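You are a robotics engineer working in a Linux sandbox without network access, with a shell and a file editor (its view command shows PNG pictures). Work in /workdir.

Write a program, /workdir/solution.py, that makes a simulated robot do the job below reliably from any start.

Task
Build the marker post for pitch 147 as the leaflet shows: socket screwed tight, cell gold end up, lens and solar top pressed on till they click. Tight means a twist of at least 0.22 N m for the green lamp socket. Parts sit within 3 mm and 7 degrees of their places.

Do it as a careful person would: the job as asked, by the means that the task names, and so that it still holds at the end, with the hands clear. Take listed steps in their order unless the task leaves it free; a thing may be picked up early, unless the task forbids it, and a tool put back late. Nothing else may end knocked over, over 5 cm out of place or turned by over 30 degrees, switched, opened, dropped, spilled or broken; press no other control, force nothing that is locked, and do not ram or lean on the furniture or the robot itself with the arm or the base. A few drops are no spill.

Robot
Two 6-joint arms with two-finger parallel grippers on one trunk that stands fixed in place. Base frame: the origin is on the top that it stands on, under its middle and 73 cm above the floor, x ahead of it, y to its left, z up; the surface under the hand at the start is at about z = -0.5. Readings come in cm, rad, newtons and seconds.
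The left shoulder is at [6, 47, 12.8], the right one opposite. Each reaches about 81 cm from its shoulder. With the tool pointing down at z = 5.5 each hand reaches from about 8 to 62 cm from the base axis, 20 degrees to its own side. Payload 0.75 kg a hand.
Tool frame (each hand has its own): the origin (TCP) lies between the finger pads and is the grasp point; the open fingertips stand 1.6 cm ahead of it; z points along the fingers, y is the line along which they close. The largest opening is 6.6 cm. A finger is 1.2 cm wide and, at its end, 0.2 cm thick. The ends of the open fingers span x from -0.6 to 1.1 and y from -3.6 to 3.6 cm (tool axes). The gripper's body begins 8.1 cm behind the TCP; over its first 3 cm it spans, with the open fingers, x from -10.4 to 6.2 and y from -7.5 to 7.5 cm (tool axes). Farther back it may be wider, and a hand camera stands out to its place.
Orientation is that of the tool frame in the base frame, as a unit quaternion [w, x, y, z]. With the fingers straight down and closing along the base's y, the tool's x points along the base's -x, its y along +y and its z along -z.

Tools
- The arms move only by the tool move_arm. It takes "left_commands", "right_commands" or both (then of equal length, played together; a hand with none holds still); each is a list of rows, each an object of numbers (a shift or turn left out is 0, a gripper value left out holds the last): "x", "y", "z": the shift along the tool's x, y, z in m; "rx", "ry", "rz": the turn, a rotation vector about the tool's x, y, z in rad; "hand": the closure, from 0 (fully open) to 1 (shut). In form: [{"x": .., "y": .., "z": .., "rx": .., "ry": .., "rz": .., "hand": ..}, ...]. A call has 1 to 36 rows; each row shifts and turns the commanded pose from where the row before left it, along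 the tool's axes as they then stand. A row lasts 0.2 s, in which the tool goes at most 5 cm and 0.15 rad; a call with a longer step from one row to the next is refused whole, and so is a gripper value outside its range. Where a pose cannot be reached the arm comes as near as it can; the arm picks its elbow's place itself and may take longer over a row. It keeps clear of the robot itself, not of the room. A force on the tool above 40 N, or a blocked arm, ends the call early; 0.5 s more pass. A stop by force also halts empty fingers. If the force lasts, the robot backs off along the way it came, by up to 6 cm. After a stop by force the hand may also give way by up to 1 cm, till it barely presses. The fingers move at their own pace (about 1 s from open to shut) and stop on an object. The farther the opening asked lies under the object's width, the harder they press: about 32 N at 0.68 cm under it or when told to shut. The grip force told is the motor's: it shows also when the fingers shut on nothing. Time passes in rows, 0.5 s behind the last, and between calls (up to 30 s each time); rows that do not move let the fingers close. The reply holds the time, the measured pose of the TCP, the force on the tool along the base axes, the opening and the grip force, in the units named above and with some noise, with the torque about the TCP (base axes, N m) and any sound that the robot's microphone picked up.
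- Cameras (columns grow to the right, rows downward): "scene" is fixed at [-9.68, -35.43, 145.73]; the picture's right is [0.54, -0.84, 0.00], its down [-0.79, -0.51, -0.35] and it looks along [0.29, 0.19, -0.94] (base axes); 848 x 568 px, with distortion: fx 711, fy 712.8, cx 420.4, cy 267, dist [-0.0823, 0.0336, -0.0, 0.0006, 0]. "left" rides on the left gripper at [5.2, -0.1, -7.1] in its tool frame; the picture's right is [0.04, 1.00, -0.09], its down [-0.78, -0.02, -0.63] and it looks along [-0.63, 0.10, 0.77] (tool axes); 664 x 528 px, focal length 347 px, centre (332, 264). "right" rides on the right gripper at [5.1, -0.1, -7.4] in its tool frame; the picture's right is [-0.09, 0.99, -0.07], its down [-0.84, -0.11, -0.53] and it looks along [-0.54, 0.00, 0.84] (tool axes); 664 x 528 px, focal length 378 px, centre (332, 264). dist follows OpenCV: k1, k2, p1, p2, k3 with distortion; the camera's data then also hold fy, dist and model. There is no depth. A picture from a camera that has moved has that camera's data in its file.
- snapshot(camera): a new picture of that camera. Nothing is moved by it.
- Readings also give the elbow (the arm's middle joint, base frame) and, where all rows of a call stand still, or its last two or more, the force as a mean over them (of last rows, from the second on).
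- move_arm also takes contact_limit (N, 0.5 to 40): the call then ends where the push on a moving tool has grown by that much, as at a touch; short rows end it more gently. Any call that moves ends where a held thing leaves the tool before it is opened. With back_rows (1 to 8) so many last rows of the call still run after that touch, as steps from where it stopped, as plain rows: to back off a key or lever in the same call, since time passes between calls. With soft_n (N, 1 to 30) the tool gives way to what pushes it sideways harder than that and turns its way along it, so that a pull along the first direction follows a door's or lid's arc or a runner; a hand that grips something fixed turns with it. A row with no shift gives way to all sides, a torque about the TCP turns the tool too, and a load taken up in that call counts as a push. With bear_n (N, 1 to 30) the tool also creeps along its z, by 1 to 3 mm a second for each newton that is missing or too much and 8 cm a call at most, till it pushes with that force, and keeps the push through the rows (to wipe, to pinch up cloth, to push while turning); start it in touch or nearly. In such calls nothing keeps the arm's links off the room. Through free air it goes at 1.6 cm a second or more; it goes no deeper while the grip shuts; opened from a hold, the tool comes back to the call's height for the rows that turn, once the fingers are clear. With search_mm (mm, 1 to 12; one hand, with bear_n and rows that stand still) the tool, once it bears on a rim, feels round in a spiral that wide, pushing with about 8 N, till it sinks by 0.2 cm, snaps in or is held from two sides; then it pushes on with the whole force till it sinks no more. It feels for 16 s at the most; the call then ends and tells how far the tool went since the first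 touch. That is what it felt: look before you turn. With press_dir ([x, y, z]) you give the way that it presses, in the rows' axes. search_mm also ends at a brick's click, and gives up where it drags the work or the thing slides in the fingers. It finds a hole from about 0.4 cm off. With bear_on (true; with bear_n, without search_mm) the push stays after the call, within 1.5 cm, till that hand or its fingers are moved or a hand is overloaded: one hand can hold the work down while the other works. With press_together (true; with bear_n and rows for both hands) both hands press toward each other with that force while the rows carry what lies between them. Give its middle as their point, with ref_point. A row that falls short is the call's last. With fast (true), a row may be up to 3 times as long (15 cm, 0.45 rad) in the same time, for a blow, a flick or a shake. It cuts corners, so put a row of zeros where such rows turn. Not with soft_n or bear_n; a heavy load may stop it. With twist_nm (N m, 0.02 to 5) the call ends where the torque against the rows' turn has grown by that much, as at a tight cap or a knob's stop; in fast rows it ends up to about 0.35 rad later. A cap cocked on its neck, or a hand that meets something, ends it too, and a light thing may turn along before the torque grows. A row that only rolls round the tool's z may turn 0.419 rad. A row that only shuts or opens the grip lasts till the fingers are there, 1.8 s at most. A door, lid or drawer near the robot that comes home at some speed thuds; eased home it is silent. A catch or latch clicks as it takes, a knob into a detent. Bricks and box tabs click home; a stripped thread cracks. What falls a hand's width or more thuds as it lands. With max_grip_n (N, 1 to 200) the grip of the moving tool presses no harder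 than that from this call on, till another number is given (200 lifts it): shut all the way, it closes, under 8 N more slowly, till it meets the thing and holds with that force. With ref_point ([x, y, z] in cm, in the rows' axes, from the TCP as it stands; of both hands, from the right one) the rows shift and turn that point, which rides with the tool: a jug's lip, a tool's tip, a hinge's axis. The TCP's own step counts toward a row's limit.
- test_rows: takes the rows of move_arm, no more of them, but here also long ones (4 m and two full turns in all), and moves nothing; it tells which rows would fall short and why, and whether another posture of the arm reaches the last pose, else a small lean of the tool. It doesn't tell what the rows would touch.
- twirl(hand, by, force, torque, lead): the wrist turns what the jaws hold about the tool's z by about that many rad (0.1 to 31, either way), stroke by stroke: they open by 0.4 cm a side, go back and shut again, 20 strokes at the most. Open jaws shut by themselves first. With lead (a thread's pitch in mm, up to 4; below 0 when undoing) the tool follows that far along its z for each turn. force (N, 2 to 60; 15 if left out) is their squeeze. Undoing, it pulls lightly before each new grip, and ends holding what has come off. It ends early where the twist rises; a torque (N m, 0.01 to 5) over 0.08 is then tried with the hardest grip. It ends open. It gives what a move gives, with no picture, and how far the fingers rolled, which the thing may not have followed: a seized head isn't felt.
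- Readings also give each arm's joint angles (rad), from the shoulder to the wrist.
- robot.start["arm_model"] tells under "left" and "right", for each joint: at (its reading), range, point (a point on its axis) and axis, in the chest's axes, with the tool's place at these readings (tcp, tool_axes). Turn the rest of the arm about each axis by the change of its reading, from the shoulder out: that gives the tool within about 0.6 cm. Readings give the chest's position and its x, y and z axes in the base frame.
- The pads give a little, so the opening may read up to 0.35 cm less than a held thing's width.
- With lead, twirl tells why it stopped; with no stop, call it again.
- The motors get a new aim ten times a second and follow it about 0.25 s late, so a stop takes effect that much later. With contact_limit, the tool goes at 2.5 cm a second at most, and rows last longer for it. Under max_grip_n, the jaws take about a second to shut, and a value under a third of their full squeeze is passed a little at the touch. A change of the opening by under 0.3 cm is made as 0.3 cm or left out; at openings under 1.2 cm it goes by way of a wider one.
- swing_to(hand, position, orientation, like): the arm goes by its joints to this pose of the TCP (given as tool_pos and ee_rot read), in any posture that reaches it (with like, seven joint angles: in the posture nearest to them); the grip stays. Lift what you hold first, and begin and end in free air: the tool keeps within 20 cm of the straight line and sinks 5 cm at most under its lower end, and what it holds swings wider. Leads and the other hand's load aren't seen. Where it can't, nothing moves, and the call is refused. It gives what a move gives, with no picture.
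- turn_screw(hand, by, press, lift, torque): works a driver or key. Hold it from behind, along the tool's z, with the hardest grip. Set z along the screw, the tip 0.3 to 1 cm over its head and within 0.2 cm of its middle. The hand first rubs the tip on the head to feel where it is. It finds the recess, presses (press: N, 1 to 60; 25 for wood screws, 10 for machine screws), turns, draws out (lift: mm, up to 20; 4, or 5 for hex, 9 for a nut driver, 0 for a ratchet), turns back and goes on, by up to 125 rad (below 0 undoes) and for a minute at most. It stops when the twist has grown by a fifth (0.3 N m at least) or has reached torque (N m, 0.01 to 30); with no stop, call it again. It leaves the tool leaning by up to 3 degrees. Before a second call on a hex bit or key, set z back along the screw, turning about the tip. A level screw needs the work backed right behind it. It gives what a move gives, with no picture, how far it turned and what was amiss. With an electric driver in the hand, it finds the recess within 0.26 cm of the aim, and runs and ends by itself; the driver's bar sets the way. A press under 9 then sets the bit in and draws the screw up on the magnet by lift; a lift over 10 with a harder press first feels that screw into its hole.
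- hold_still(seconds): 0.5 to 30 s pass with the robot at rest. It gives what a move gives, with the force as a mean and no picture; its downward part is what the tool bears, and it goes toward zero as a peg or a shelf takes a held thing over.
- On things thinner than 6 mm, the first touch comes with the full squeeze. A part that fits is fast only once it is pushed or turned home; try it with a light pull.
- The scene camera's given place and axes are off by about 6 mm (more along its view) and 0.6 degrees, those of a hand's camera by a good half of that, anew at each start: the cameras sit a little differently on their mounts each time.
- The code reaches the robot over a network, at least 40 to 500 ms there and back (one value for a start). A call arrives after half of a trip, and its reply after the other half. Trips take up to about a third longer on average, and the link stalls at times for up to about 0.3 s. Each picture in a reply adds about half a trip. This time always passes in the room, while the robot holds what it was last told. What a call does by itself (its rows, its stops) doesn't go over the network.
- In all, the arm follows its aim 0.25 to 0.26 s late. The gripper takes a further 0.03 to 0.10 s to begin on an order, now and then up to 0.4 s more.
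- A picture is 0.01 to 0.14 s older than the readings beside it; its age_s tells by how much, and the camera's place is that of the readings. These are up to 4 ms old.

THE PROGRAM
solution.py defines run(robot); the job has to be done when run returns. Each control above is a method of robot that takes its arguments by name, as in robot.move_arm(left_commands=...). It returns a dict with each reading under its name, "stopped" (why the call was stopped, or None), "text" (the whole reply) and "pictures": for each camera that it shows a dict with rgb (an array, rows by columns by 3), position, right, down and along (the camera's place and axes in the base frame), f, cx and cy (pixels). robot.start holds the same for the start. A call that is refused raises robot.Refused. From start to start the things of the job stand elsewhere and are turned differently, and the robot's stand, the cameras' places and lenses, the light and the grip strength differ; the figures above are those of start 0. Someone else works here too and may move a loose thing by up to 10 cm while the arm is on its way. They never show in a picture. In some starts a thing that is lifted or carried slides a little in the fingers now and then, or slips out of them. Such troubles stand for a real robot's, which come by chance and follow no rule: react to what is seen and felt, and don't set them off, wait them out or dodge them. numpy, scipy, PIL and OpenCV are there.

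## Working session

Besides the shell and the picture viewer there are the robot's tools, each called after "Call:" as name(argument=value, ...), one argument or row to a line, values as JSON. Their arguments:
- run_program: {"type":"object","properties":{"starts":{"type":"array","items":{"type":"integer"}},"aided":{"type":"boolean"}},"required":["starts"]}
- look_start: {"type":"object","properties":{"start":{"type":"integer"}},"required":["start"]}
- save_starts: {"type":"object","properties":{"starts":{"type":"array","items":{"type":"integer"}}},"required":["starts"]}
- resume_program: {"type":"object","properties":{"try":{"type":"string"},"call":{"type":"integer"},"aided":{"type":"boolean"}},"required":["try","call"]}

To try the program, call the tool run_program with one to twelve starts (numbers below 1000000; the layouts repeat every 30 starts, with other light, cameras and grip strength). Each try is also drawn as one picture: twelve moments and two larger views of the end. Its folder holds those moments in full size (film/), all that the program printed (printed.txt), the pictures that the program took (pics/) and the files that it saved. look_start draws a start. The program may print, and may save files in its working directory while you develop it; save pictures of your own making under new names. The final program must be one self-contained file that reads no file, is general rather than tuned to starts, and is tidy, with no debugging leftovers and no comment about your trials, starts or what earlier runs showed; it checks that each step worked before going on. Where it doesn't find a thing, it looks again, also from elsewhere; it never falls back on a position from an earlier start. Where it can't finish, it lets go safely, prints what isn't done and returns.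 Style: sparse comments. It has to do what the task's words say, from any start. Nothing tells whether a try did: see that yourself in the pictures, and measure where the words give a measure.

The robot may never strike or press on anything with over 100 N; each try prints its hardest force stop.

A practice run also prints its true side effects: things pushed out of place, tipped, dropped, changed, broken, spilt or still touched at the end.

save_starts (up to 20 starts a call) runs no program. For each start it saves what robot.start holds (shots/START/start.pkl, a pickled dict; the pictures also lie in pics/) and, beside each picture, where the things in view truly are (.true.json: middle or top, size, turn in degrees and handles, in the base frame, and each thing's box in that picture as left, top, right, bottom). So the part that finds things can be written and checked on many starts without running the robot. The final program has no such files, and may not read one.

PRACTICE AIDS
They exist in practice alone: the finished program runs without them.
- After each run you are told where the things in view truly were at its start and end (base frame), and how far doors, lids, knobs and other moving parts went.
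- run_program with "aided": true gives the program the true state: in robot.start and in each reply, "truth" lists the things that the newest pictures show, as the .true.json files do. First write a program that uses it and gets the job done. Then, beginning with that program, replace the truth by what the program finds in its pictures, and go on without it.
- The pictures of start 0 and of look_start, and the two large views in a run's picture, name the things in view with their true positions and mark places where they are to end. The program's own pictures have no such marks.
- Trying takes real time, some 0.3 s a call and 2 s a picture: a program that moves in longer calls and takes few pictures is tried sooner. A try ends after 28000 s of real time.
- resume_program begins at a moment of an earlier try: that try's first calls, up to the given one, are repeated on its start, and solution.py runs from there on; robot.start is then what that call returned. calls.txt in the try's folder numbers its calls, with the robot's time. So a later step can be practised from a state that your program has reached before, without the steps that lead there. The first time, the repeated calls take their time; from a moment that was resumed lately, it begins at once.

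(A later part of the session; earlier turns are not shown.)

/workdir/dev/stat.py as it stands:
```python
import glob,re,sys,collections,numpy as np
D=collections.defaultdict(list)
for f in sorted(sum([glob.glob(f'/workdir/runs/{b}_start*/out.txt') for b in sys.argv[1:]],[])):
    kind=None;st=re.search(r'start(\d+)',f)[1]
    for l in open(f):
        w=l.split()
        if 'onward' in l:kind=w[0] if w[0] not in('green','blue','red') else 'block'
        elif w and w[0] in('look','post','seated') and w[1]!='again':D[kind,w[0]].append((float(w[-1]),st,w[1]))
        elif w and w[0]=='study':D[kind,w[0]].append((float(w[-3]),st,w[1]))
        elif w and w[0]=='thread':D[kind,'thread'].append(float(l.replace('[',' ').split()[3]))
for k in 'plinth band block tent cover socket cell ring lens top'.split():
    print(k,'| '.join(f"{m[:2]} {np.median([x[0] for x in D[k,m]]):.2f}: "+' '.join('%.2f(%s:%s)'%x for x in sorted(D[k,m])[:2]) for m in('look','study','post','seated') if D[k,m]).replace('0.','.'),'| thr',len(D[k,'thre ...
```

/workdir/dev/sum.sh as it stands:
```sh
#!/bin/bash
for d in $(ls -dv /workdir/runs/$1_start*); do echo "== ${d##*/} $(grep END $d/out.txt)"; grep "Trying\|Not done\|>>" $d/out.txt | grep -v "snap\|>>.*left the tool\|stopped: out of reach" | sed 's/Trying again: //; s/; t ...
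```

Call:
run_program(
  starts=[94,95,96,99,102,103,104,105,106,107],
  aided=true,
)

```text
start 94: the program ran to its end; ended at 2352 s after 1145 calls; force stops 0; side effects: none; picture: runs/023_start94/film.png
truly, at the start (base frame, cm): black post plinth middle [19.3, 24.2, 0.2], turned -49.0 degrees; yellow reflector band middle [12.2, -9.8, -0.1], turned 16.0 degrees; green number block middle [43.8, 6.8, 0.9], turned 65.0 degrees; blue number block middle [56.9, 4.0, 0.9], turned -9.0 degrees; red number block middle [37.1, -15.3, 0.9], turned 87.0 degrees; yellow reflector band middle [48.0, -7.6, -0.1], turned -66.0 degrees; white tent block middle [10.1, 5.9, 0.9], turned -75.0 degrees; grey cover plate middle [27.1, -35.9, -0.2], turned 159.0 degrees; purple lamp cell middle [25.4, 18.6, 1.9], turned 113.0 degrees; white light ring middle [36.3, 33.8, 0.1], turned 175.0 degrees; green lamp socket middle [25.2, -10.8, 0.8], turned 38.0 degrees; clear lamp lens middle [36.5, 22.5, 1.9], turned -15.0 degrees; black solar top middle [27.2, 29.2, 0.2], turned -111.0 degrees; leaflet middle [51.7, 43.6, 11.8], turned -78.0 degrees
truly, at the end (base frame, cm): black post plinth middle [28.6, 4.7, 3.9], turned 97.0 degrees; yellow reflector band middle [28.5, 4.6, 16.7], turned 7.0 degrees; green number block middle [28.6, 4.7, 7.7], turned 97.0 degrees; blue number block middle [28.6, 4.6, 11.1], turned -83.0 degrees; red number block middle [28.6, 4.6, 14.4], turned 96.0 degrees; yellow reflector band middle [28.6, 4.7, 5.4], turned -83.0 degrees; white tent block middle [28.6, 4.6, 19.0], turned 6.0 degrees; grey cover plate middle [28.6, 4.7, 21.2], turned -83.0 degrees; purple lamp cell middle [28.6, 4.6, 25.9], turned 92.0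 degrees; white light ring middle [28.6, 4.6, 25.7], turned 153.0 degrees; green lamp socket middle [28.6, 4.7, 23.3], turned -33.0 degrees; clear lamp lens middle [28.6, 4.7, 26.7], turned -68.0 degrees; black solar top middle [28.6, 4.7, 29.7], turned -106.0 degrees; leaflet middle [51.7, 43.6, 11.8], turned -78.0 degrees

start 95: the program ran to its end; ended at 1952 s after 1075 calls; force stops 0; side effects: none; picture: runs/023_start95/film.png
truly, at the start (base frame, cm): black post plinth middle [32.7, -21.3, 0.2], turned -62.0 degrees; yellow reflector band middle [18.4, -10.6, -0.1], turned 100.0 degrees; green number block middle [43.3, 18.4, 1.0], turned 57.0 degrees; blue number block middle [33.0, 19.4, 1.0], turned 178.0 degrees; red number block middle [58.2, -9.5, 1.0], turned -30.0 degrees; yellow reflector band middle [11.8, 8.7, -0.1], turned 95.0 degrees; white tent block middle [35.9, -36.8, 1.0], turned 23.0 degrees; grey cover plate middle [20.3, 41.2, -0.2], turned 131.0 degrees; purple lamp cell middle [27.7, -39.4, 1.8], turned 79.0 degrees; white light ring middle [48.6, -42.4, 0.1], turned 136.0 degrees; green lamp socket middle [46.8, 0.1, 0.9], turned 125.0 degrees; clear lamp lens middle [18.1, 21.0, 1.9], turned 134.0 degrees; black solar top middle [28.2, 36.8, 0.2], turned 83.0 degrees; marker post foot middle [33.8, -4.2, 10.9], turned -84.0 degrees; leaflet middle [61.2, 26.2, 12.8], turned -83.0 degrees
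truly, at the end (base frame, cm): black post plinth middle [33.9, -4.2, 3.8], turned 6.0 degrees; yellow reflector band middle [33.8, -4.2, 5.3], turned 97.0 degrees; green number block middle [33.9, -4.3, 7.6], turned -84.0 degrees; blue number block middle [33.8, -4.3, 10.8], turned -174.0 degrees; red number block middle [33.8, -4.3, 14.1], turned 6.0 degrees; yellow reflector band middle [33.8, -4.2, 16.3], turned -174.0 degrees; white tent block middle [33.9, -4.3, 18.6], turned -175.0 degrees; grey cover plate middle [33.8, -4.3, 20.7], turned -85.0 degrees; purple lamp cell middle [33.8, -4.2, 25.4], turned 64.0 degrees; white light ring middle [33.8, -4.1, 25.1], turned -132.0 degrees; green lamp socket middle [33.8, -4.2, 22.8], turned -123.0 degrees; clear lamp lens middle [33.8, -4.2, 26.1], turned 120.0 degrees; black solar top middle [33.8, -4.2, 29.0], turned 1.0 degrees

start 96: the program ran to its end; ended at 2125 s after 1176 calls; force stops 0; side effects: none; picture: runs/023_start96/film.png
truly, at the start (base frame, cm): black post plinth middle [35.2, 22.3, 0.3], turned 59.0 degrees; yellow reflector band middle [0.9, 28.3, 0.0], turned -47.0 degrees; green number block middle [37.8, 11.4, 1.0], turned -120.0 degrees; blue number block middle [39.3, -25.4, 1.0], turned -165.0 degrees; red number block middle [28.0, 41.2, 1.0], turned 130.0 degrees; yellow reflector band middle [18.0, 14.9, 0.0], turned -149.0 degrees; white tent block middle [47.9, 3.2, 1.0], turned 160.0 degrees; grey cover plate middle [14.9, 22.8, -0.1], turned 12.0 degrees; purple lamp cell middle [-0.2, -18.6, 1.8], turned -158.0 degrees; white light ring middle [45.3, -31.9, 0.2], turned -146.0 degrees; green lamp socket middle [14.2, -21.8, 0.9], turned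 -167.0 degrees; clear lamp lens middle [26.8, 23.1, 1.9], turned 12.0 degrees; black solar top middle [40.1, -7.3, 0.3], turned 28.0 degrees; marker post foot middle [25.8, 1.8, 10.3], turned -76.0 degrees; leaflet middle [49.7, 33.5, 11.9], turned -76.0 degrees
truly, at the end (base frame, cm): black post plinth middle [25.8, 1.8, 3.6], turned 104.0 degrees; yellow reflector band middle [25.8, 1.8, 5.1], turned -166.0 degrees; green number block middle [25.9, 1.9, 7.2], turned -76.0 degrees; blue number block middle [25.9, 1.8, 10.2], turned -167.0 degrees; white tent block middle [25.9, 1.8, 17.5], turned -167.0 degrees; grey cover plate middle [25.9, 1.8, 19.5], turned 13.0 degrees; white light ring middle [25.9, 1.9, 23.6], turned -59.0 degrees; green lamp socket middle [25.9, 1.8, 21.4], turned -179.0 degrees; clear lamp lens middle [25.9, 1.8, 24.5], turned 25.0 degrees; black solar top middle [25.9, 1.8, 27.2], turned 28.0 degrees; leaflet middle [49.7, 33.5, 11.9], turned -76.0 degrees

start 99: the program ran to its end; ended at 2427 s after 1190 calls; force stops 0; side effects: none; picture: runs/023_start99/film.png
truly, at the start (base frame, cm): black post plinth middle [26.4, -39.7, 0.4], turned 23.0 degrees; yellow reflector band middle [48.8, -9.2, 0.1], turned 42.0 degrees; green number block middle [14.6, -13.2, 1.1], turned 179.0 degrees; blue number block middle [20.8, 29.8, 1.1], turned -51.0 degrees; red number block middle [45.0, 21.4, 1.1], turned -135.0 degrees; yellow reflector band middle [20.2, 13.3, 0.1], turned 176.0 degrees; white tent block middle [12.7, 2.3, 1.1], turned 99.0 degrees; grey cover plate middle [54.9, -17.2, 0.0], turned 94.0 degrees; purple lamp cell middle [48.7, 6.0, 1.9], turned -48.0 degrees; white light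 ring middle [35.3, 37.2, 0.3], turned 151.0 degrees; green lamp socket middle [35.2, -42.1, 1.0], turned -136.0 degrees; clear lamp lens middle [33.7, 14.9, 1.9], turned -90.0 degrees; black solar top middle [37.6, -19.5, 0.4], turned -138.0 degrees; marker post foot middle [31.2, -1.0, 10.1], turned -92.0 degrees; leaflet middle [63.0, 24.3, 13.0], turned -92.0 degrees
truly, at the end (base frame, cm): black post plinth middle [31.3, -0.9, 3.6], turned 179.0 degrees; yellow reflector band middle [31.2, -0.9, 15.0], turned 177.0 degrees; green number block middle [31.2, -1.0, 7.1], turned -92.0 degrees; blue number block middle [31.2, -0.9, 10.0], turned 178.0 degrees; red number block middle [31.2, -0.9, 13.0], turned 88.0 degrees; yellow reflector band middle [31.3, -0.9, 5.0], turned 178.0 degrees; white tent block middle [31.2, -0.9, 17.0], turned 87.0 degrees; grey cover plate middle [31.3, -0.9, 19.0], turned 86.0 degrees; purple lamp cell middle [31.3, -1.0, 23.2], turned -50.0 degrees; white light ring middle [31.3, -1.0, 22.9], turned 132.0 degrees; green lamp socket middle [31.3, -0.9, 20.8], turned 106.0 degrees; clear lamp lens middle [31.3, -0.9, 23.8], turned -77.0 degrees; black solar top middle [31.3, -0.9, 26.5], turned -96.0 degrees

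start 102: the program ran to its end; ended at 1963 s after 1088 calls; force stops 0; side effects: none; picture: runs/023_start102/film.png
truly, at the start (base frame, cm): black post plinth middle [27.0, 32.6, 0.2], turned -141.0 degrees; yellow reflector band middle [35.8, -29.0, -0.1], turned 61.0 degrees; green number block middle [37.4, 38.2, 0.9], turned -129.0 degrees; blue number block middle [43.2, 21.6, 0.9], turned 6.0 degrees; red number block middle [48.5, 0.1, 0.9], turned -85.0 degrees; yellow reflector band middle [28.1, 18.3, -0.1], turned -78.0 degrees; white tent block middle [55.9, -14.2, 0.9], turned -32.0 degrees; grey cover plate middle [15.1, 3.2, -0.2], turned 104.0 degrees; purple lamp cell middle [41.6, -12.6, 1.8], turned 121.0 degrees; white light ring middle [25.8, -36.4, 0.1], turned -70.0 degrees; green lamp socket middle [28.2, -11.6, 0.8], turned 153.0 degrees; clear lamp lens middle [49.8, -23.8, 1.9], turned -89.0 degrees; black solar top middle [34.8, -19.2, 0.2], turned -79.0 degrees; marker post foot middle [32.7, 3.7, 10.9], turned -93.0 degrees
truly, at the end (base frame, cm): green number block middle [32.6, 3.8, 7.6], turned 177.0 degrees; blue number block middle [32.7, 3.8, 10.8], turned -3.0 degrees; red number block middle [32.7, 3.8, 14.1], turned -93.0 degrees; yellow reflector band middle [32.6, 3.8, 16.3], turned -93.0 degrees; white tent block middle [32.6, 3.8, 18.6], turned 86.0 degrees; grey cover plate middle [32.7, 3.8, 20.7], turned 86.0 degrees; purple lamp cell middle [32.6, 3.8, 25.4], turned 161.0 degrees; white light ring middle [32.6, 3.9, 25.1], turned 31.0 degrees; green lamp socket middle [32.6, 3.8, 22.8], turned 44.0 degrees; clear lamp lens middle [32.6, 3.8, 26.1], turned -34.0 degrees; black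 solar top middle [32.6, 3.8, 29.1], turned -26.0 degrees

start 103: the program ran to its end; ended at 2399 s after 1122 calls; force stops 0; side effects: none; picture: runs/023_start103/film.png
truly, at the start (base frame, cm): black post plinth middle [6.9, -17.7, 0.3], turned -8.0 degrees; yellow reflector band middle [44.9, 1.7, 0.0], turned 45.0 degrees; green number block middle [4.0, -30.7, 1.0], turned 1.0 degrees; blue number block middle [62.5, -15.6, 1.0], turned -67.0 degrees; red number block middle [42.3, 36.4, 1.0], turned -3.0 degrees; yellow reflector band middle [25.0, 53.3, 0.0], turned -65.0 degrees; white tent block middle [45.0, 12.5, 1.0], turned -64.0 degrees; grey cover plate middle [32.5, 43.6, -0.1], turned 79.0 degrees; purple lamp cell middle [32.5, -9.5, 1.9], turned -13.0 degrees; white light ring middle [19.2, -5.7, 0.2], turned 50.0 degrees; green lamp socket middle [30.9, -17.2, 0.9], turned -60.0 degrees; clear lamp lens middle [32.9, 27.4, 1.9], turned -74.0 degrees; black solar top middle [22.5, 34.3, 0.3], turned 117.0 degrees; marker post foot middle [31.2, 7.5, 10.9], turned -89.0 degrees; leaflet middle [62.3, 37.7, 12.0], turned -87.0 degrees
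truly, at the end (base frame, cm): black post plinth middle [31.3, 7.5, 3.8], turned -89.0 degrees; green number block middle [31.3, 7.4, 7.5], turned -180.0 degrees; blue number block middle [31.2, 7.4, 10.8], turned 0.0 degrees; red number block middle [31.2, 7.4, 14.0], turned 0.0 degrees; yellow reflector band middle [31.2, 7.4, 5.3], turned -89.0 degrees; clear lamp lens middle [31.2, 7.4, 25.9], turned -76.0 degrees; black solar top middle [31.2, 7.4, 28.8], turned 177.0 degrees

start 104: the program ran to its end; ended at 2050 s after 1181 calls; force stops 0; side effects: none; picture: runs/023_start104/film.png
truly, at the start (base frame, cm): black post plinth middle [18.0, 32.0, 0.0], turned -2.0 degrees; yellow reflector band middle [41.1, -49.8, -0.3], turned -179.0 degrees; green number block middle [41.4, 12.8, 0.7], turned 40.0 degrees; blue number block middle [32.1, -25.7, 0.7], turned 171.0 degrees; red number block middle [16.8, -23.4, 0.7], turned 179.0 degrees; yellow reflector band middle [28.9, 35.9, -0.3], turned -27.0 degrees; white tent block middle [56.0, -11.2, 0.7], turned -3.0 degrees; grey cover plate middle [55.0, -31.5, -0.4], turned 91.0 degrees; purple lamp cell middle [51.5, -5.4, 1.6], turned 168.0 degrees; white light ring middle [12.2, -1.4, -0.1], turned 110.0 degrees; green lamp socket middle [4.2, 12.7, 0.6], turned 151.0 degrees; clear lamp lens middle [32.9, 23.2, 1.7], turned 129.0 degrees; black solar top middle [42.9, -15.4, 0.0], turned 44.0 degrees; marker post foot middle [34.9, -3.4, 10.8], turned -81.0 degrees; leaflet middle [60.7, 32.2, 12.5], turned -85.0 degrees
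truly, at the end (base frame, cm): black post plinth middle [34.9, -3.5, 3.6], turned 99.0 degrees; yellow reflector band middle [34.9, -3.4, 16.3], turned 9.0 degrees; green number block middle [34.9, -3.5, 7.4], turned 9.0 degrees; blue number block middle [34.9, -3.4, 10.7], turned -171.0 degrees; red number block middle [34.9, -3.4, 14.0], turned -171.0 degrees; yellow reflector band middle [34.9, -3.5, 5.1], turned 9.0 degrees; white tent block middle [34.9, -3.5, 18.5], turned 8.0 degrees; grey cover plate middle [34.9, -3.4, 20.7], turned 98.0 degrees; purple lamp cell middle [34.9, -3.4, 25.4], turned 157.0 degrees; white light ring middle [34.9, -3.4, 25.1], turned 42.0 degrees; green lamp socket middle [34.9, -3.4, 22.7], turned 88.0 degrees; clear lamp lens middle [34.9, -3.4, 26.1], turned 137.0 degrees; black solar top middle [34.9, -3.4, 29.0], turned 22.0 degrees

start 105: the program ran to its end; ended at 2703 s after 1205 calls; force stops 0; side effects: none; picture: runs/023_start105/film.png
truly, at the start (base frame, cm): black post plinth middle [18.4, -13.8, 0.7], turned 102.0 degrees; yellow reflector band middle [17.0, 35.7, 0.4], turned 102.0 degrees; green number block middle [39.8, -0.3, 1.4], turned 7.0 degrees; blue number block middle [22.1, 22.9, 1.4], turned -61.0 degrees; red number block middle [6.6, 24.2, 1.4], turned -12.0 degrees; yellow reflector band middle [45.3, -24.7, 0.4], turned -69.0 degrees; white tent block middle [47.7, 5.3, 1.4], turned 6.0 degrees; grey cover plate middle [21.1, 46.2, 0.3], turned 64.0 degrees; purple lamp cell middle [29.6, 20.9, 2.3], turned 53.0 degrees; white light ring middle [5.1, -9.7, 0.6], turned 61.0 degrees; green lamp socket middle [28.2, -13.9, 1.3], turned -75.0 degrees; clear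 lamp lens middle [7.1, -24.3, 2.3], turned 122.0 degrees; black solar top middle [21.3, -27.4, 0.7], turned -86.0 degrees; marker post foot middle [27.3, 4.3, 11.1], turned -86.0 degrees; leaflet middle [51.7, 42.0, 13.6], turned -96.0 degrees
truly, at the end (base frame, cm): green number block middle [27.3, 4.3, 7.8], turned -86.0 degrees; blue number block middle [27.3, 4.3, 11.0], turned -176.0 degrees; red number block middle [27.3, 4.3, 14.1], turned -86.0 degrees; yellow reflector band middle [27.3, 4.4, 16.3], turned -87.0 degrees; white tent block middle [27.2, 4.3, 18.5], turned -86.0 degrees; grey cover plate middle [27.2, 4.4, 20.6], turned -177.0 degrees; purple lamp cell middle [27.2, 4.3, 25.1], turned 71.0 degrees; white light ring middle [27.2, 4.4, 24.8], turned 5.0 degrees; green lamp socket middle [27.3, 4.3, 22.5], turned 178.0 degrees; clear lamp lens middle [27.3, 4.3, 25.8], turned 141.0 degrees; black solar top middle [27.3, 4.3, 28.6], turned -36.0 degrees; leaflet middle [51.7, 42.0, 13.6], turned -96.0 degrees

start 106: the program ran to its end; ended at 2240 s after 1134 calls; force stops 0; side effects: none; picture: runs/023_start106/film.png
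truly, at the start (base frame, cm): black post plinth middle [15.4, -17.3, 0.3], turned 69.0 degrees; yellow reflector band middle [29.3, -44.5, 0.0], turned 80.0 degrees; red number block middle [46.9, -40.3, 1.1], turned 95.0 degrees; blue number block middle [27.7, 14.5, 1.1], turned 167.0 degrees; green number block middle [12.5, -33.8, 1.1], turned 108.0 degrees; yellow reflector band middle [44.3, 2.7, 0.0], turned 98.0 degrees; white tent block middle [36.6, 13.7, 1.1], turned 56.0 degrees; grey cover plate middle [28.4, -35.4, -0.1], turned 178.0 degrees; purple lamp cell middle [20.2, -41.0, 1.9], turned -54.0 degrees; white light ring middle [47.1, -26.5, 0.2], turned -81.0 degrees; green lamp socket middle [13.4, 27.5, 1.0], turned -90.0 degrees; clear lamp lens middle [47.5, -49.4, 2.0], turned 94.0 degrees; black solar top middle [11.1, -6.0, 0.3], turned 46.0 degrees; marker post foot middle [33.3, -15.6, 11.0], turned -101.0 degrees; leaflet middle [65.9, 4.2, 13.0], turned -97.0 degrees
truly, at the end (base frame, cm): black post plinth middle [33.3, -15.6, 3.9], turned 169.0 degrees; yellow reflector band middle [33.3, -15.6, 16.3], turned 78.0 degrees; red number block middle [33.3, -15.6, 7.6], turned 78.0 degrees; blue number block middle [33.2, -15.6, 10.9], turned 169.0 degrees; green number block middle [33.3, -15.6, 14.1], turned 79.0 degrees; yellow reflector band middle [33.3, -15.6, 5.4], turned 169.0 degrees; white tent block middle [33.3, -15.6, 18.5], turned 78.0 degrees; grey cover plate middle [33.3, -15.6, 20.7], turned 78.0 degrees; purple lamp cell middle [33.3, -15.6, 25.3], turned -143.0 degrees; white light ring middle [33.3, -15.6, 25.0], turned -92.0 degrees; green lamp socket middle [33.3, -15.6, 22.7], turned 113.0 degrees;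 clear lamp lens middle [33.3, -15.6, 26.0], turned 171.0 degrees; black solar top middle [33.3, -15.6, 28.9], turned -25.0 degrees

start 107: the program ran to its end; ended at 2590 s after 1244 calls; force stops 0; side effects: none; picture: runs/023_start107/film.png
truly, at the start (base frame, cm): black post plinth middle [31.7, 23.8, 0.8], turned 0.0 degrees; yellow reflector band middle [53.6, -8.4, 0.5], turned 117.0 degrees; red number block middle [15.0, -3.0, 1.5], turned 89.0 degrees; blue number block middle [37.9, -19.0, 1.5], turned -169.0 degrees; green number block middle [6.7, 14.1, 1.5], turned -3.0 degrees; yellow reflector band middle [16.5, 11.3, 0.5], turned 165.0 degrees; white tent block middle [46.3, 14.8, 1.5], turned -149.0 degrees; grey cover plate middle [22.5, 25.1, 0.4], turned -21.0 degrees; purple lamp cell middle [48.5, -11.3, 2.3], turned -139.0 degrees; white light ring middle [25.1, -20.9, 0.7], turned 84.0 degrees; green lamp socket middle [56.6, -31.4, 1.4], turned 143.0 degrees; clear lamp lens middle [26.3, -27.6, 2.4], turned 12.0 degrees; black solar top middle [34.7, -25.9, 0.8], turned -86.0 degrees; marker post foot middle [31.8, -0.6, 10.7], turned -77.0 degrees; leaflet middle [46.4, 42.1, 13.5], turned -79.0 degrees
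truly, at the end (base frame, cm): black post plinth middle [31.9, -0.6, 4.1], turned -77.0 degrees; yellow reflector band middle [31.8, -0.6, 5.5], turned 104.0 degrees; red number block middle [31.8, -0.6, 7.6], turned 103.0 degrees; blue number block middle [31.9, -0.5, 10.7], turned -77.0 degrees; green number block middle [31.8, -0.5, 13.7], turned 12.0 degrees; yellow reflector band middle [31.8, -0.5, 15.8], turned -167.0 degrees; white tent block middle [31.8, -0.6, 17.9], turned 103.0 degrees; grey cover plate middle [31.9, -0.5, 19.8], turned -78.0 degrees; purple lamp cell middle [31.8, -0.5, 24.2], turned -95.0 degrees; white light ring middle [31.8, -0.6, 23.9], turned 140.0 degrees; green lamp socket middle [31.8, -0.5, 21.7], turned -115.0 degrees; clear lamp lens middle [31.8, -0.5, 24.8], turned 53.0 degrees; black solar top middle [31.8, -0.5, 27.5], turned -29.0 degrees; leaflet middle [46.4, 42.1, 13.5], turned -79.0 degrees
```

```bash
cd /workdir && cat > dev/rep.sh <<'E'
#!/bin/sh
cd /workdir; dev/sum.sh $1; python3 dev/stat.py $1
for r in runs/$1_*; do echo $(basename $r) $(grep -c "heard: snap" $r/out.txt) snaps $(grep -E "heard" $r/out.txt | grep -vc snap) other, tw $(grep twists $r/out.txt | tail -1 | awk '{print $(NF-3),$(NF-2),$(NF-1),$NF}') push $(grep -A1 "heard: snap" $r/out.txt | grep push | awk '{print $3}') $(grep -E "built|Not done" $r/out.txt); done
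E
chmod +x dev/rep.sh; dev/rep.sh 023
```

```text
== 023_start94 END calls 1145 shots 144 cpu 87 wall 2828
== 023_start95 END calls 1075 shots 140 cpu 89 wall 2499
== 023_start96 END calls 1176 shots 148 cpu 90 wall 2797
== 023_start99 END calls 1190 shots 148 cpu 94 wall 3127
== 023_start102 END calls 1088 shots 151 cpu 86 wall 2405
 the blue is no longer where it was. |
== 023_start103 END calls 1122 shots 141 cpu 94 wall 3069
== 023_start104 END calls 1181 shots 161 cpu 94 wall 2463
 the red is not in the fingers. | the left arm : the held thing left the tool | the right arm : the held thing left the tool |
== 023_start105 END calls 1205 shots 153 cpu 95 wall 3241
 the right arm : the held thing left the tool |
== 023_start106 END calls 1134 shots 151 cpu 95 wall 2716
 move_arm heard: thud | the right arm : the held thing left the tool |
== 023_start107 END calls 1244 shots 160 cpu 96 wall 3362
 move_arm heard: thud | the left arm : the held thing left the tool | the right arm : the held thing left the tool |
plinth lo .62: .46(102:134) .49(105:146)| st .58: .51(94:170) .53(105:168)| po .57: .42(94:170) .44(94:176)| se .62: .51(107:181) .55(106:181) | thr 10 / 10
band lo .66: .53(96:233) .54(106:194)| st .56: .48(99:471) .50(103:432)| po .56: .45(105:506) .48(99:481)| se .64: .55(103:243) .57(94:506) | thr 20 / 20
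block lo .68: .11(102:291) .54(95:255)| st .59: .48(99:377) .49(94:379)| po .55: .38(99:448) .46(103:393)| se .61: .00(99:427) .42(96:359) | thr 31 / 30
tent lo .80: .66(102:467) .67(107:542)| st .61: .52(105:547) .55(104:583)| po .52: .37(94:539) .39(103:480)| se .69: .60(106:538) .61(99:556) | thr 10 / 10
cover lo .64: .52(102:515) .55(102:512)| st .56: .47(94:601) .50(102:542)| po .54: .44(95:520) .48(104:632)| se .57: .48(102:548) .55(104:649) | thr 10 / 10
socket lo .47: .38(107:650) .38(96:614)| st .63: .52(94:634) .52(94:638)| po .42: .30(94:794) .31(94:705)| se .56: .24(102:592) .52(99:642) | thr 10 / 10
cell lo .49: .38(94:921) .42(99:955)| st .57: .39(103:924) .42(99:977)| po .38: .34(94:935) .35(102:870)| se .45: .37(105:980) .38(107:1048) | thr 10 / 10
ring lo .46: .37(102:897) .37(106:943)| st .63: .52(103:960) .53(103:968)| po .39: .36(102:912) .36(103:960)| se .52: .36(104:1020) .44(94:1002) | thr 10 / 10
lens lo .57: .34(107:1106) .36(107:1109)| st .42: .33(102:965) .33(94:1024)| po .32: .26(102:962) .26(102:979)| se .48: .39(94:1044) .43(95:965) | thr 10 / 10
top lo .58: .43(103:1055) .46(102:1017)| st .57: .45(95:1027) .47(105:1138)| po .46: .28(103:1073) .29(99:1140)| se .54: .42(102:1051) .44(94:1114) | thr 10 / 10
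023_start102 2 snaps 0 other, tw 0.22 0.32 0.38 0.47] push 34.0 32.0 The marker post is built.
023_start103 2 snaps 0 other, tw 0.28 0.36 0.42 0.44] push 26.0 32.0 The marker post is built.
023_start104 2 snaps 0 other, tw 0.3 0.37 0.41 0.45] push 28.0 32.0 The marker post is built.
023_start105 2 snaps 0 other, tw 0.28 0.36 0.43 0.51] push 28.0 36.0 The marker post is built.
023_start106 2 snaps 1 other, tw 0.22 0.37 0.49 0.52] push 32.0 38.0 The marker post is built.
023_start107 2 snaps 1 other, tw 0.32 0.37 0.49 0.53] push 30.0 26.0 The marker post is built.
023_start94 2 snaps 0 other, tw 0.24 0.33 0.42 0.49] push 26.0 28.0 The marker post is built.
023_start95 2 snaps 0 other, tw 0.36 0.41 0.5 ] push 28.0 28.0 The marker post is built.
023_start96 2 snaps 0 other, tw 0.25 0.35 0.39 0.49] push 30.0 30.0 The marker post is built.
023_start99 2 snaps 0 other, tw 0.39 0.13 0.5 0.54] push 34.0 34.0 The marker post is built.
```

Call:
run_program(
  starts=[108,109,110,111,112,113,115,116,118,119],
  aided=true,
)

```text
start 108: the program ran to its end; ended at 2404 s after 1121 calls; force stops 0; side effects: none; picture: runs/024_start108/film.png
truly, at the start (base frame, cm): black post plinth middle [26.4, 39.8, 0.7], turned 126.0 degrees; yellow reflector band middle [34.8, -17.2, 0.4], turned -140.0 degrees; green number block middle [32.9, 24.3, 1.4], turned 84.0 degrees; blue number block middle [45.0, -28.3, 1.4], turned -164.0 degrees; red number block middle [17.8, -16.0, 1.4], turned -22.0 degrees; yellow reflector band middle [31.6, -8.2, 0.4], turned -179.0 degrees; white tent block middle [24.5, -24.9, 1.4], turned 46.0 degrees; grey cover plate middle [-7.5, 34.1, 0.3], turned 13.0 degrees; purple lamp cell middle [34.2, -2.6, 2.2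], turned -94.0 degrees; white light ring middle [16.7, -32.0, 0.6], turned 156.0 degrees; green lamp socket middle [30.5, 12.6, 1.3], turned 31.0 degrees; clear lamp lens middle [20.0, 26.0, 2.3], turned 130.0 degrees; black solar top middle [9.6, 25.1, 0.7], turned -130.0 degrees; marker post foot middle [18.2, 7.3, 10.9], turned -91.0 degrees; leaflet middle [48.3, 41.4, 13.0], turned -86.0 degrees
truly, at the end (base frame, cm): black post plinth middle [18.2, 7.4, 4.1], turned 89.0 degrees; yellow reflector band middle [18.1, 7.3, 16.0], turned 178.0 degrees; green number block middle [18.1, 7.4, 7.7], turned 88.0 degrees; blue number block middle [18.1, 7.4, 10.8], turned 178.0 degrees; red number block middle [18.1, 7.4, 13.9], turned -92.0 degrees; yellow reflector band middle [18.2, 7.4, 5.6], turned 179.0 degrees; white tent block middle [18.1, 7.4, 18.1], turned -2.0 degrees; grey cover plate middle [18.1, 7.3, 20.2], turned 178.0 degrees; white light ring middle [18.1, 7.4, 24.3], turned -86.0 degrees; green lamp socket middle [18.2, 7.4, 22.1], turned -100.0 degrees; clear lamp lens middle [18.2, 7.4, 25.2], turned 81.0 degrees; black solar top middle [18.2, 7.4, 28.0], turned -177.0 degrees; leaflet middle [48.3, 41.4, 13.0], turned -86.0 degrees

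start 109: the program ran to its end; ended at 2123 s after 1107 calls; force stops 0; side effects: none; picture: runs/024_start109/film.png
truly, at the start (base frame, cm): black post plinth middle [45.1, -7.2, 0.1], turned -42.0 degrees; yellow reflector band middle [39.5, 17.9, -0.2], turned 34.0 degrees; red number block middle [32.5, -18.7, 0.8], turned -158.0 degrees; blue number block middle [43.2, 33.5, 0.8], turned 124.0 degrees; green number block middle [5.8, 7.4, 0.8], turned 77.0 degrees; yellow reflector band middle [16.7, 31.1, -0.2], turned 110.0 degrees; white tent block middle [14.4, 12.7, 0.8], turned 80.0 degrees; grey cover plate middle [33.2, -36.8, -0.3], turned -37.0 degrees; purple lamp cell middle [0.9, -11.3, 1.6], turned 153.0 degrees; white light ring middle [28.5, -41.1, 0.0], turned 163.0 degrees; green lamp socket middle [25.5, -13.8, 0.7], turned 97.0 degrees; clear lamp lens middle [42.1, -41.6, 1.7], turned 107.0 degrees; black solar top middle [20.6, -33.8, 0.1], turned 169.0 degrees; marker post foot middle [26.6, -0.6, 10.1], turned -96.0 degrees; leaflet middle [59.4, 21.0, 12.2], turned -99.0 degrees
truly, at the end (base frame, cm): black post plinth middle [26.5, -0.6, 3.4], turned -96.0 degrees; yellow reflector band middle [26.6, -0.6, 15.1], turned -96.0 degrees; red number block middle [26.5, -0.6, 7.0], turned 84.0 degrees; blue number block middle [26.6, -0.6, 10.0], turned 84.0 degrees; green number block middle [26.6, -0.6, 13.1], turned 84.0 degrees; yellow reflector band middle [26.5, -0.6, 4.9], turned 174.0 degrees; white tent block middle [26.6, -0.5, 17.2], turned 84.0 degrees; grey cover plate middle [26.5, -0.5, 19.2], turned -6.0 degrees; purple lamp cell middle [26.6, -0.6, 23.6], turned 87.0 degrees;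 white light ring middle [26.6, -0.6, 23.3], turned -82.0 degrees; green lamp socket middle [26.6, -0.6, 21.1], turned -106.0 degrees; clear lamp lens middle [26.6, -0.6, 24.2], turned -153.0 degrees; black solar top middle [26.6, -0.6, 27.0], turned 104.0 degrees

start 110: the program ran to its end; ended at 2838 s after 1327 calls; force stops 0; side effects: none; picture: runs/024_start110/film.png
truly, at the start (base frame, cm): black post plinth middle [41.6, 30.3, 0.3], turned -89.0 degrees; yellow reflector band middle [46.8, -0.2, 0.0], turned 74.0 degrees; green number block middle [20.8, 26.1, 1.0], turned 57.0 degrees; blue number block middle [14.7, 17.3, 1.0], turned -88.0 degrees; red number block middle [41.8, 20.9, 1.0], turned 87.0 degrees; yellow reflector band middle [29.8, 49.5, 0.0], turned -166.0 degrees; white tent block middle [26.9, 18.6, 1.0], turned 166.0 degrees; grey cover plate middle [5.0, 30.8, -0.1], turned 32.0 degrees; purple lamp cell middle [43.9, -14.4, 1.9], turned -47.0 degrees; white light ring middle [44.1, -35.8, 0.2], turned -95.0 degrees; green lamp socket middle [21.9, -5.0, 0.9], turned 93.0 degrees; clear lamp lens middle [40.9, -24.3, 2.0], turned -67.0 degrees; black solar top middle [19.5, -15.6, 0.3], turned 89.0 degrees; marker post foot middle [33.3, 2.3, 11.2], turned -90.0 degrees; leaflet middle [64.4, 29.1, 13.7], turned -90.0 degrees
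truly, at the end (base frame, cm): black post plinth middle [33.4, 2.3, 3.9], turned 179.0 degrees; yellow reflector band middle [33.3, 2.4, 16.7], turned 89.0 degrees; green number block middle [33.4, 2.4, 7.8], turned -90.0 degrees; blue number block middle [33.4, 2.4, 11.1], turned -90.0 degrees; red number block middle [33.3, 2.4, 14.5], turned 89.0 degrees; yellow reflector band middle [33.3, 2.4, 5.5], turned 0.0 degrees; white tent block middle [33.3, 2.3, 19.0], turned 89.0 degrees; grey cover plate middle [33.4, 2.4, 21.2], turned -91.0 degrees; purple lamp cell middle [33.3, 2.5, 26.0], turned 0.0 degrees; white light ring middle [33.3, 2.5, 25.7], turned -76.0 degrees; green lamp socket middle [33.3, 2.4, 23.3], turned 26.0 degrees; clear lamp lens middle [33.3, 2.4, 26.7], turned -62.0 degrees; black solar top middle [33.3, 2.4, 29.7], turned 122.0 degrees

start 111: the program ran to its end; ended at 2775 s after 1282 calls; force stops 0; side effects: none; picture: runs/024_start111/film.png
truly, at the start (base frame, cm): black post plinth middle [11.9, 24.5, 0.5], turned -106.0 degrees; yellow reflector band middle [14.7, 7.9, 0.2], turned -156.0 degrees; green number block middle [53.4, -28.8, 1.2], turned -179.0 degrees; blue number block middle [52.8, -11.4, 1.2], turned -147.0 degrees; red number block middle [41.4, 16.3, 1.2], turned -145.0 degrees; yellow reflector band middle [47.8, 25.5, 0.2], turned 21.0 degrees; white tent block middle [23.3, 20.5, 1.2], turned -137.0 degrees; grey cover plate middle [20.0, -30.1, 0.1], turned 180.0 degrees; purple lamp cell middle [33.0, 29.2, 2.0], turned 125.0 degrees; white light ring middle [46.1, -8.9, 0.4], turned -111.0 degrees; green lamp socket middle [20.6, -10.0, 1.1], turned 13.0 degrees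; clear lamp lens middle [37.4, -21.4, 2.1], turned 61.0 degrees; black solar top middle [25.1, -38.1, 0.5], turned -85.0 degrees; marker post foot middle [34.8, 1.5, 10.7], turned -89.0 degrees; leaflet middle [64.6, 26.5, 13.1], turned -90.0 degrees
truly, at the end (base frame, cm): black post plinth middle [34.8, 1.4, 3.9], turned -179.0 degrees; yellow reflector band middle [34.8, 1.4, 5.4], turned -88.0 degrees; green number block middle [34.8, 1.5, 7.5], turned -178.0 degrees; blue number block middle [34.8, 1.5, 10.6], turned -90.0 degrees; red number block middle [34.8, 1.5, 13.7], turned -179.0 degrees; yellow reflector band middle [34.8, 1.4, 15.8], turned 1.0 degrees; white tent block middle [34.8, 1.5, 18.0], turned 91.0 degrees; grey cover plate middle [34.8, 1.5, 20.0], turned 0.0 degrees; purple lamp cell middle [34.8, 1.5, 24.5], turned 127.0 degrees; white light ring middle [34.8, 1.5, 24.2], turned -126.0 degrees; green lamp socket middle [34.8, 1.5, 22.0], turned 80.0 degrees; clear lamp lens middle [34.8, 1.5, 25.1], turned 106.0 degrees; black solar top middle [34.8, 1.5, 27.9], turned -129.0 degrees

start 112: the program ran to its end; ended at 2210 s after 1192 calls; force stops 0; side effects: none; picture: runs/024_start112/film.png
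truly, at the start (base frame, cm): black post plinth middle [12.9, 9.1, 0.1], turned 96.0 degrees; yellow reflector band middle [3.6, 22.4, -0.2], turned -104.0 degrees; green number block middle [47.8, -23.7, 0.8], turned -93.0 degrees; blue number block middle [12.9, -10.6, 0.8], turned 175.0 degrees; red number block middle [29.2, -7.1, 0.8], turned -83.0 degrees; yellow reflector band middle [21.4, 50.4, -0.2], turned 124.0 degrees; white tent block middle [45.9, 5.7, 0.8], turned 179.0 degrees; grey cover plate middle [16.8, -1.0, -0.3], turned -60.0 degrees; purple lamp cell middle [31.2, -14.6, 1.7], turned -140.0 degrees; white light ring middle [11.5, -20.1, 0.0], turned -153.0 degrees; green lamp socket middle [31.7, 31.2, 0.7], turned -107.0 degrees; clear lamp lens middle [33.7, 38.6, 1.8], turned 0.0 degrees; black solar top middle [34.2, -21.4, 0.1], turned 113.0 degrees; marker post foot middle [32.1, 11.3, 10.7], turned -93.0 degrees; leaflet middle [57.8, 37.0, 12.0], turned -91.0 degrees
truly, at the end (base frame, cm): black post plinth middle [32.1, 11.2, 3.6], turned -93.0 degrees; yellow reflector band middle [32.1, 11.3, 5.1], turned 178.0 degrees; green number block middle [32.2, 11.2, 7.4], turned 177.0 degrees; blue number block middle [32.1, 11.3, 10.6], turned 177.0 degrees; red number block middle [32.1, 11.3, 13.8], turned 176.0 degrees; yellow reflector band middle [32.1, 11.3, 16.0], turned 177.0 degrees; white tent block middle [32.1, 11.3, 18.2], turned 176.0 degrees; grey cover plate middle [32.2, 11.3, 20.3], turned 176.0 degrees; purple lamp cell middle [32.2, 11.2, 24.9], turned -113.0 degrees; white light ring middle [32.2, 11.2, 24.6], turned -112.0 degrees; green lamp socket middle [32.1, 11.3, 22.3], turned -36.0 degrees; clear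 lamp lens middle [32.1, 11.3, 25.6], turned -4.0 degrees; black solar top middle [32.1, 11.3, 28.5], turned -85.0 degrees

start 113: the program ran to its end; ended at 2523 s after 1195 calls; force stops 0; side effects: none; picture: runs/024_start113/film.png
truly, at the start (base frame, cm): black post plinth middle [18.5, -12.0, 0.5], turned 28.0 degrees; yellow reflector band middle [11.5, 10.2, 0.2], turned -91.0 degrees; green number block middle [38.4, 17.4, 1.2], turned -123.0 degrees; blue number block middle [44.9, 1.0, 1.2], turned -23.0 degrees; red number block middle [22.7, -28.8, 1.2], turned 86.0 degrees; yellow reflector band middle [19.5, 23.6, 0.2], turned 117.0 degrees; white tent block middle [13.5, 1.9, 1.2], turned -90.0 degrees; grey cover plate middle [57.6, -23.1, 0.2], turned 92.0 degrees; purple lamp cell middle [47.8, -40.2, 2.0], turned 79.0 degrees; white light ring middle [21.1, -38.5, 0.4], turned 112.0 degrees; green lamp socket middle [5.7, 30.0, 1.1], turned 33.0 degrees; clear lamp lens middle [40.7, 7.1, 2.1], turned -104.0 degrees; black solar top middle [53.5, -42.6, 0.5], turned -63.0 degrees; marker post foot middle [32.8, -6.8, 10.2], turned -79.0 degrees
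truly, at the end (base frame, cm): black post plinth middle [32.8, -6.7, 3.8], turned 101.0 degrees; yellow reflector band middle [32.7, -6.7, 5.2], turned 10.0 degrees; green number block middle [32.7, -6.8, 7.2], turned -80.0 degrees; blue number block middle [32.8, -6.7, 10.2], turned 10.0 degrees; red number block middle [32.7, -6.7, 13.1], turned 100.0 degrees; yellow reflector band middle [32.7, -6.7, 15.2], turned 10.0 degrees; white tent block middle [32.7, -6.7, 17.2], turned -171.0 degrees; grey cover plate middle [32.8, -6.7, 19.1], turned 100.0 degrees; purple lamp cell middle [32.8, -6.8, 23.4], turned 87.0 degrees; white light ring middle [32.7, -6.8, 23.1], turned -117.0 degrees; green lamp socket middle [32.7, -6.7, 21.0], turned 67.0 degrees; clear lamp lens middle [32.7, -6.7, 24.0], turned -62.0 degrees; black solar top middle [32.7, -6.7, 26.7], turned 21.0 degrees

start 115: the program ran to its end; ended at 2180 s after 1180 calls; force stops 0; side effects: none; picture: runs/024_start115/film.png
truly, at the start (base frame, cm): black post plinth middle [44.4, 34.0, 0.4], turned -73.0 degrees; yellow reflector band middle [3.4, -30.7, 0.1], turned 125.0 degrees; red number block middle [33.3, 19.4, 1.1], turned -152.0 degrees; blue number block middle [24.4, -31.6, 1.1], turned 3.0 degrees; green number block middle [44.2, 19.6, 1.1], turned -105.0 degrees; yellow reflector band middle [38.2, -40.9, 0.1], turned -27.0 degrees; white tent block middle [31.4, -26.4, 1.1], turned -115.0 degrees; grey cover plate middle [9.6, 28.1, 0.0], turned 86.0 degrees; purple lamp cell middle [44.9, -6.0, 2.1], turned -61.0 degrees; white light ring middle [43.3, 10.6, 0.3], turned 133.0 degrees; green lamp socket middle [15.8, -16.6, 1.0], turned 154.0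 degrees; clear lamp lens middle [12.2, -4.4, 2.1], turned 70.0 degrees; black solar top middle [24.1, -14.6, 0.4], turned 15.0 degrees; marker post foot middle [32.0, 0.7, 11.4], turned -89.0 degrees; leaflet middle [61.5, 26.6, 12.2], turned -87.0 degrees
truly, at the end (base frame, cm): black post plinth middle [32.0, 0.8, 4.1], turned -179.0 degrees; yellow reflector band middle [32.0, 0.7, 5.6], turned -89.0 degrees; red number block middle [32.0, 0.7, 7.9], turned 91.0 degrees; blue number block middle [31.9, 0.7, 11.3], turned 1.0 degrees; green number block middle [32.0, 0.7, 14.6], turned -90.0 degrees; yellow reflector band middle [32.0, 0.7, 17.0], turned 90.0 degrees; white tent block middle [31.9, 0.7, 19.3], turned -90.0 degrees; grey cover plate middle [32.0, 0.7, 21.5], turned 180.0 degrees; purple lamp cell middle [32.0, 0.7, 26.3], turned -77.0 degrees; white light ring middle [32.0, 0.7, 26.0], turned 147.0 degrees; green lamp socket middle [32.0, 0.7, 23.6], turned -64.0 degrees; clear lamp lens middle [32.0, 0.7, 27.0], turned 129.0 degrees; black solar top middle [32.0, 0.7, 30.0], turned -17.0 degrees

start 116: the program ran to its end; ended at 1858 s after 1107 calls; force stops 0; side effects: none; picture: runs/024_start116/film.png
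truly, at the start (base frame, cm): black post plinth middle [18.1, -0.7, 0.7], turned 114.0 degrees; yellow reflector band middle [34.6, 10.5, 0.4], turned -43.0 degrees; red number block middle [9.9, 17.5, 1.4], turned -133.0 degrees; blue number block middle [46.3, -37.6, 1.4], turned 109.0 degrees; green number block middle [48.1, 5.7, 1.4], turned 84.0 degrees; yellow reflector band middle [28.2, -36.0, 0.4], turned 4.0 degrees; white tent block middle [44.4, 22.6, 1.4], turned -120.0 degrees; grey cover plate middle [24.9, -23.3, 0.3], turned -91.0 degrees; purple lamp cell middle [18.3, -17.9, 2.2], turned 158.0 degrees; white light ring middle [33.8, 19.0, 0.6], turned 124.0 degrees; green lamp socket middle [42.6, -29.4, 1.3], turned -130.0 degrees; clear lamp lens middle [34.6, 31.3, 2.3], turned -93.0 degrees; black solar top middle [38.5, -22.4, 0.7], turned -143.0 degrees; marker post foot middle [35.3, -5.4, 10.7], turned -98.0 degrees; leaflet middle [67.2, 24.1, 13.2], turned -92.0 degrees
truly, at the end (base frame, cm): black post plinth middle [35.3, -5.4, 4.0], turned 82.0 degrees; yellow reflector band middle [35.3, -5.4, 5.5], turned -8.0 degrees; red number block middle [35.3, -5.5, 7.6], turned 172.0 degrees; blue number block middle [35.2, -5.4, 10.6], turned -98.0 degrees; green number block middle [35.3, -5.5, 13.7], turned 83.0 degrees; yellow reflector band middle [35.3, -5.5, 15.8], turned -9.0 degrees; white tent block middle [35.2, -5.5, 17.9], turned -98.0 degrees; grey cover plate middle [35.3, -5.4, 19.9], turned -99.0 degrees; purple lamp cell middle [35.3, -5.5, 24.3], turned 166.0 degrees; white light ring middle [35.3, -5.4, 24.0], turned 145.0 degrees; green lamp socket middle [35.3, -5.5, 21.8], turned 108.0 degrees; clear lamp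 lens middle [35.3, -5.5, 24.9], turned -147.0 degrees; black solar top middle [35.3, -5.5, 27.7], turned -164.0 degrees

start 118: the program ran to its end; ended at 2154 s after 1186 calls; force stops 0; side effects: none; picture: runs/024_start118/film.png
truly, at the start (base frame, cm): black post plinth middle [28.0, 29.3, 0.4], turned -168.0 degrees; yellow reflector band middle [52.2, 10.2, 0.1], turned -173.0 degrees; red number block middle [16.0, 12.1, 1.1], turned 17.0 degrees; blue number block middle [35.0, 42.6, 1.1], turned 80.0 degrees; green number block middle [19.4, 30.1, 1.1], turned 133.0 degrees; yellow reflector band middle [57.2, -8.9, 0.1], turned -112.0 degrees; white tent block middle [12.9, -17.8, 1.1], turned 132.0 degrees; grey cover plate middle [52.0, -1.3, 0.0], turned -164.0 degrees; purple lamp cell middle [33.0, -23.3, 2.0], turned -39.0 degrees; white light ring middle [33.4, -16.1, 0.3], turned 28.0 degrees; green lamp socket middle [32.9, -8.6, 1.0], turned 7.0 degrees; clear lamp lens middle [42.4, -14.7, 2.1], turned -8.0 degrees; black solar top middle [19.5, 20.7, 0.4], turned -131.0 degrees; leaflet middle [52.0, 41.9, 13.3], turned -93.0 degrees; marker post foot middle [34.6, 4.4, 10.9], turned -85.0 degrees
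truly, at the end (base frame, cm): black post plinth middle [34.7, 4.3, 3.9], turned 95.0 degrees; red number block middle [34.7, 4.3, 7.5], turned 95.0 degrees; blue number block middle [34.7, 4.3, 10.7], turned -86.0 degrees; green number block middle [34.6, 4.4, 13.9], turned -176.0 degrees; yellow reflector band middle [34.7, 4.4, 16.1], turned -87.0 degrees; white tent block middle [34.6, 4.3, 18.3], turned -177.0 degrees; grey cover plate middle [34.6, 4.4, 20.4], turned -177.0 degrees; white light ring middle [34.7, 4.3, 24.7], turned 31.0 degrees; green lamp socket middle [34.7, 4.4, 22.4], turned 47.0 degrees; clear lamp lens middle [34.7, 4.4, 25.7], turned 36.0 degrees; black solar top middle [34.7, 4.4, 28.5], turned -99.0 degrees; leaflet middle [52.0, 41.9, 13.3], turned -93.0 degrees

start 119: the program ran to its end; ended at 2160 s after 1086 calls; force stops 0; side effects: none; picture: runs/024_start119/film.png
truly, at the start (base frame, cm): black post plinth middle [52.3, 34.2, 0.5], turned -159.0 degrees; yellow reflector band middle [28.8, 33.5, 0.2], turned 33.0 degrees; green number block middle [51.9, 42.9, 1.2], turned -94.0 degrees; blue number block middle [50.3, 17.5, 1.2], turned 50.0 degrees; red number block middle [20.0, -14.7, 1.2], turned 31.0 degrees; yellow reflector band middle [39.0, -38.7, 0.2], turned 60.0 degrees; white tent block middle [29.3, 52.4, 1.2], turned -132.0 degrees; grey cover plate middle [50.1, -16.4, 0.1], turned 43.0 degrees; purple lamp cell middle [33.2, -32.2, 2.1], turned -23.0 degrees; white light ring middle [26.8, -10.2, 0.4], turned -26.0 degrees; green lamp socket middle [14.6, 6.2, 1.1], turned -43.0 degrees; clear lamp lens middle [5.0, -17.1, 2.2], turned -115.0 degrees; black solar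 top middle [16.2, 36.5, 0.5], turned -68.0 degrees; leaflet middle [70.0, 28.6, 12.3], turned -96.0 degrees; marker post foot middle [36.1, 6.0, 10.9], turned -90.0 degrees
truly, at the end (base frame, cm): black post plinth middle [36.1, 6.0, 4.0], turned 90.0 degrees; yellow reflector band middle [36.0, 6.0, 5.5], turned -90.0 degrees; green number block middle [36.1, 6.1, 7.7], turned -90.0 degrees; blue number block middle [36.1, 6.1, 10.8], turned 0.0 degrees; red number block middle [36.1, 6.1, 14.0], turned 0.0 degrees; yellow reflector band middle [36.1, 6.1, 16.1], turned 89.0 degrees; white tent block middle [36.1, 6.1, 18.3], turned 180.0 degrees; grey cover plate middle [36.1, 6.1, 20.4], turned 179.0 degrees; purple lamp cell middle [36.1, 6.1, 24.9], turned -10.0 degrees; white light ring middle [36.1, 6.1, 24.6], turned -28.0 degrees; green lamp socket middle [36.0, 6.1, 22.4], turned 4.0 degrees; clear lamp lens middle [36.0, 6.1, 25.6], turned -87.0 degrees; black solar top middle [36.0, 6.1, 28.4], turned 52.0 degrees
```

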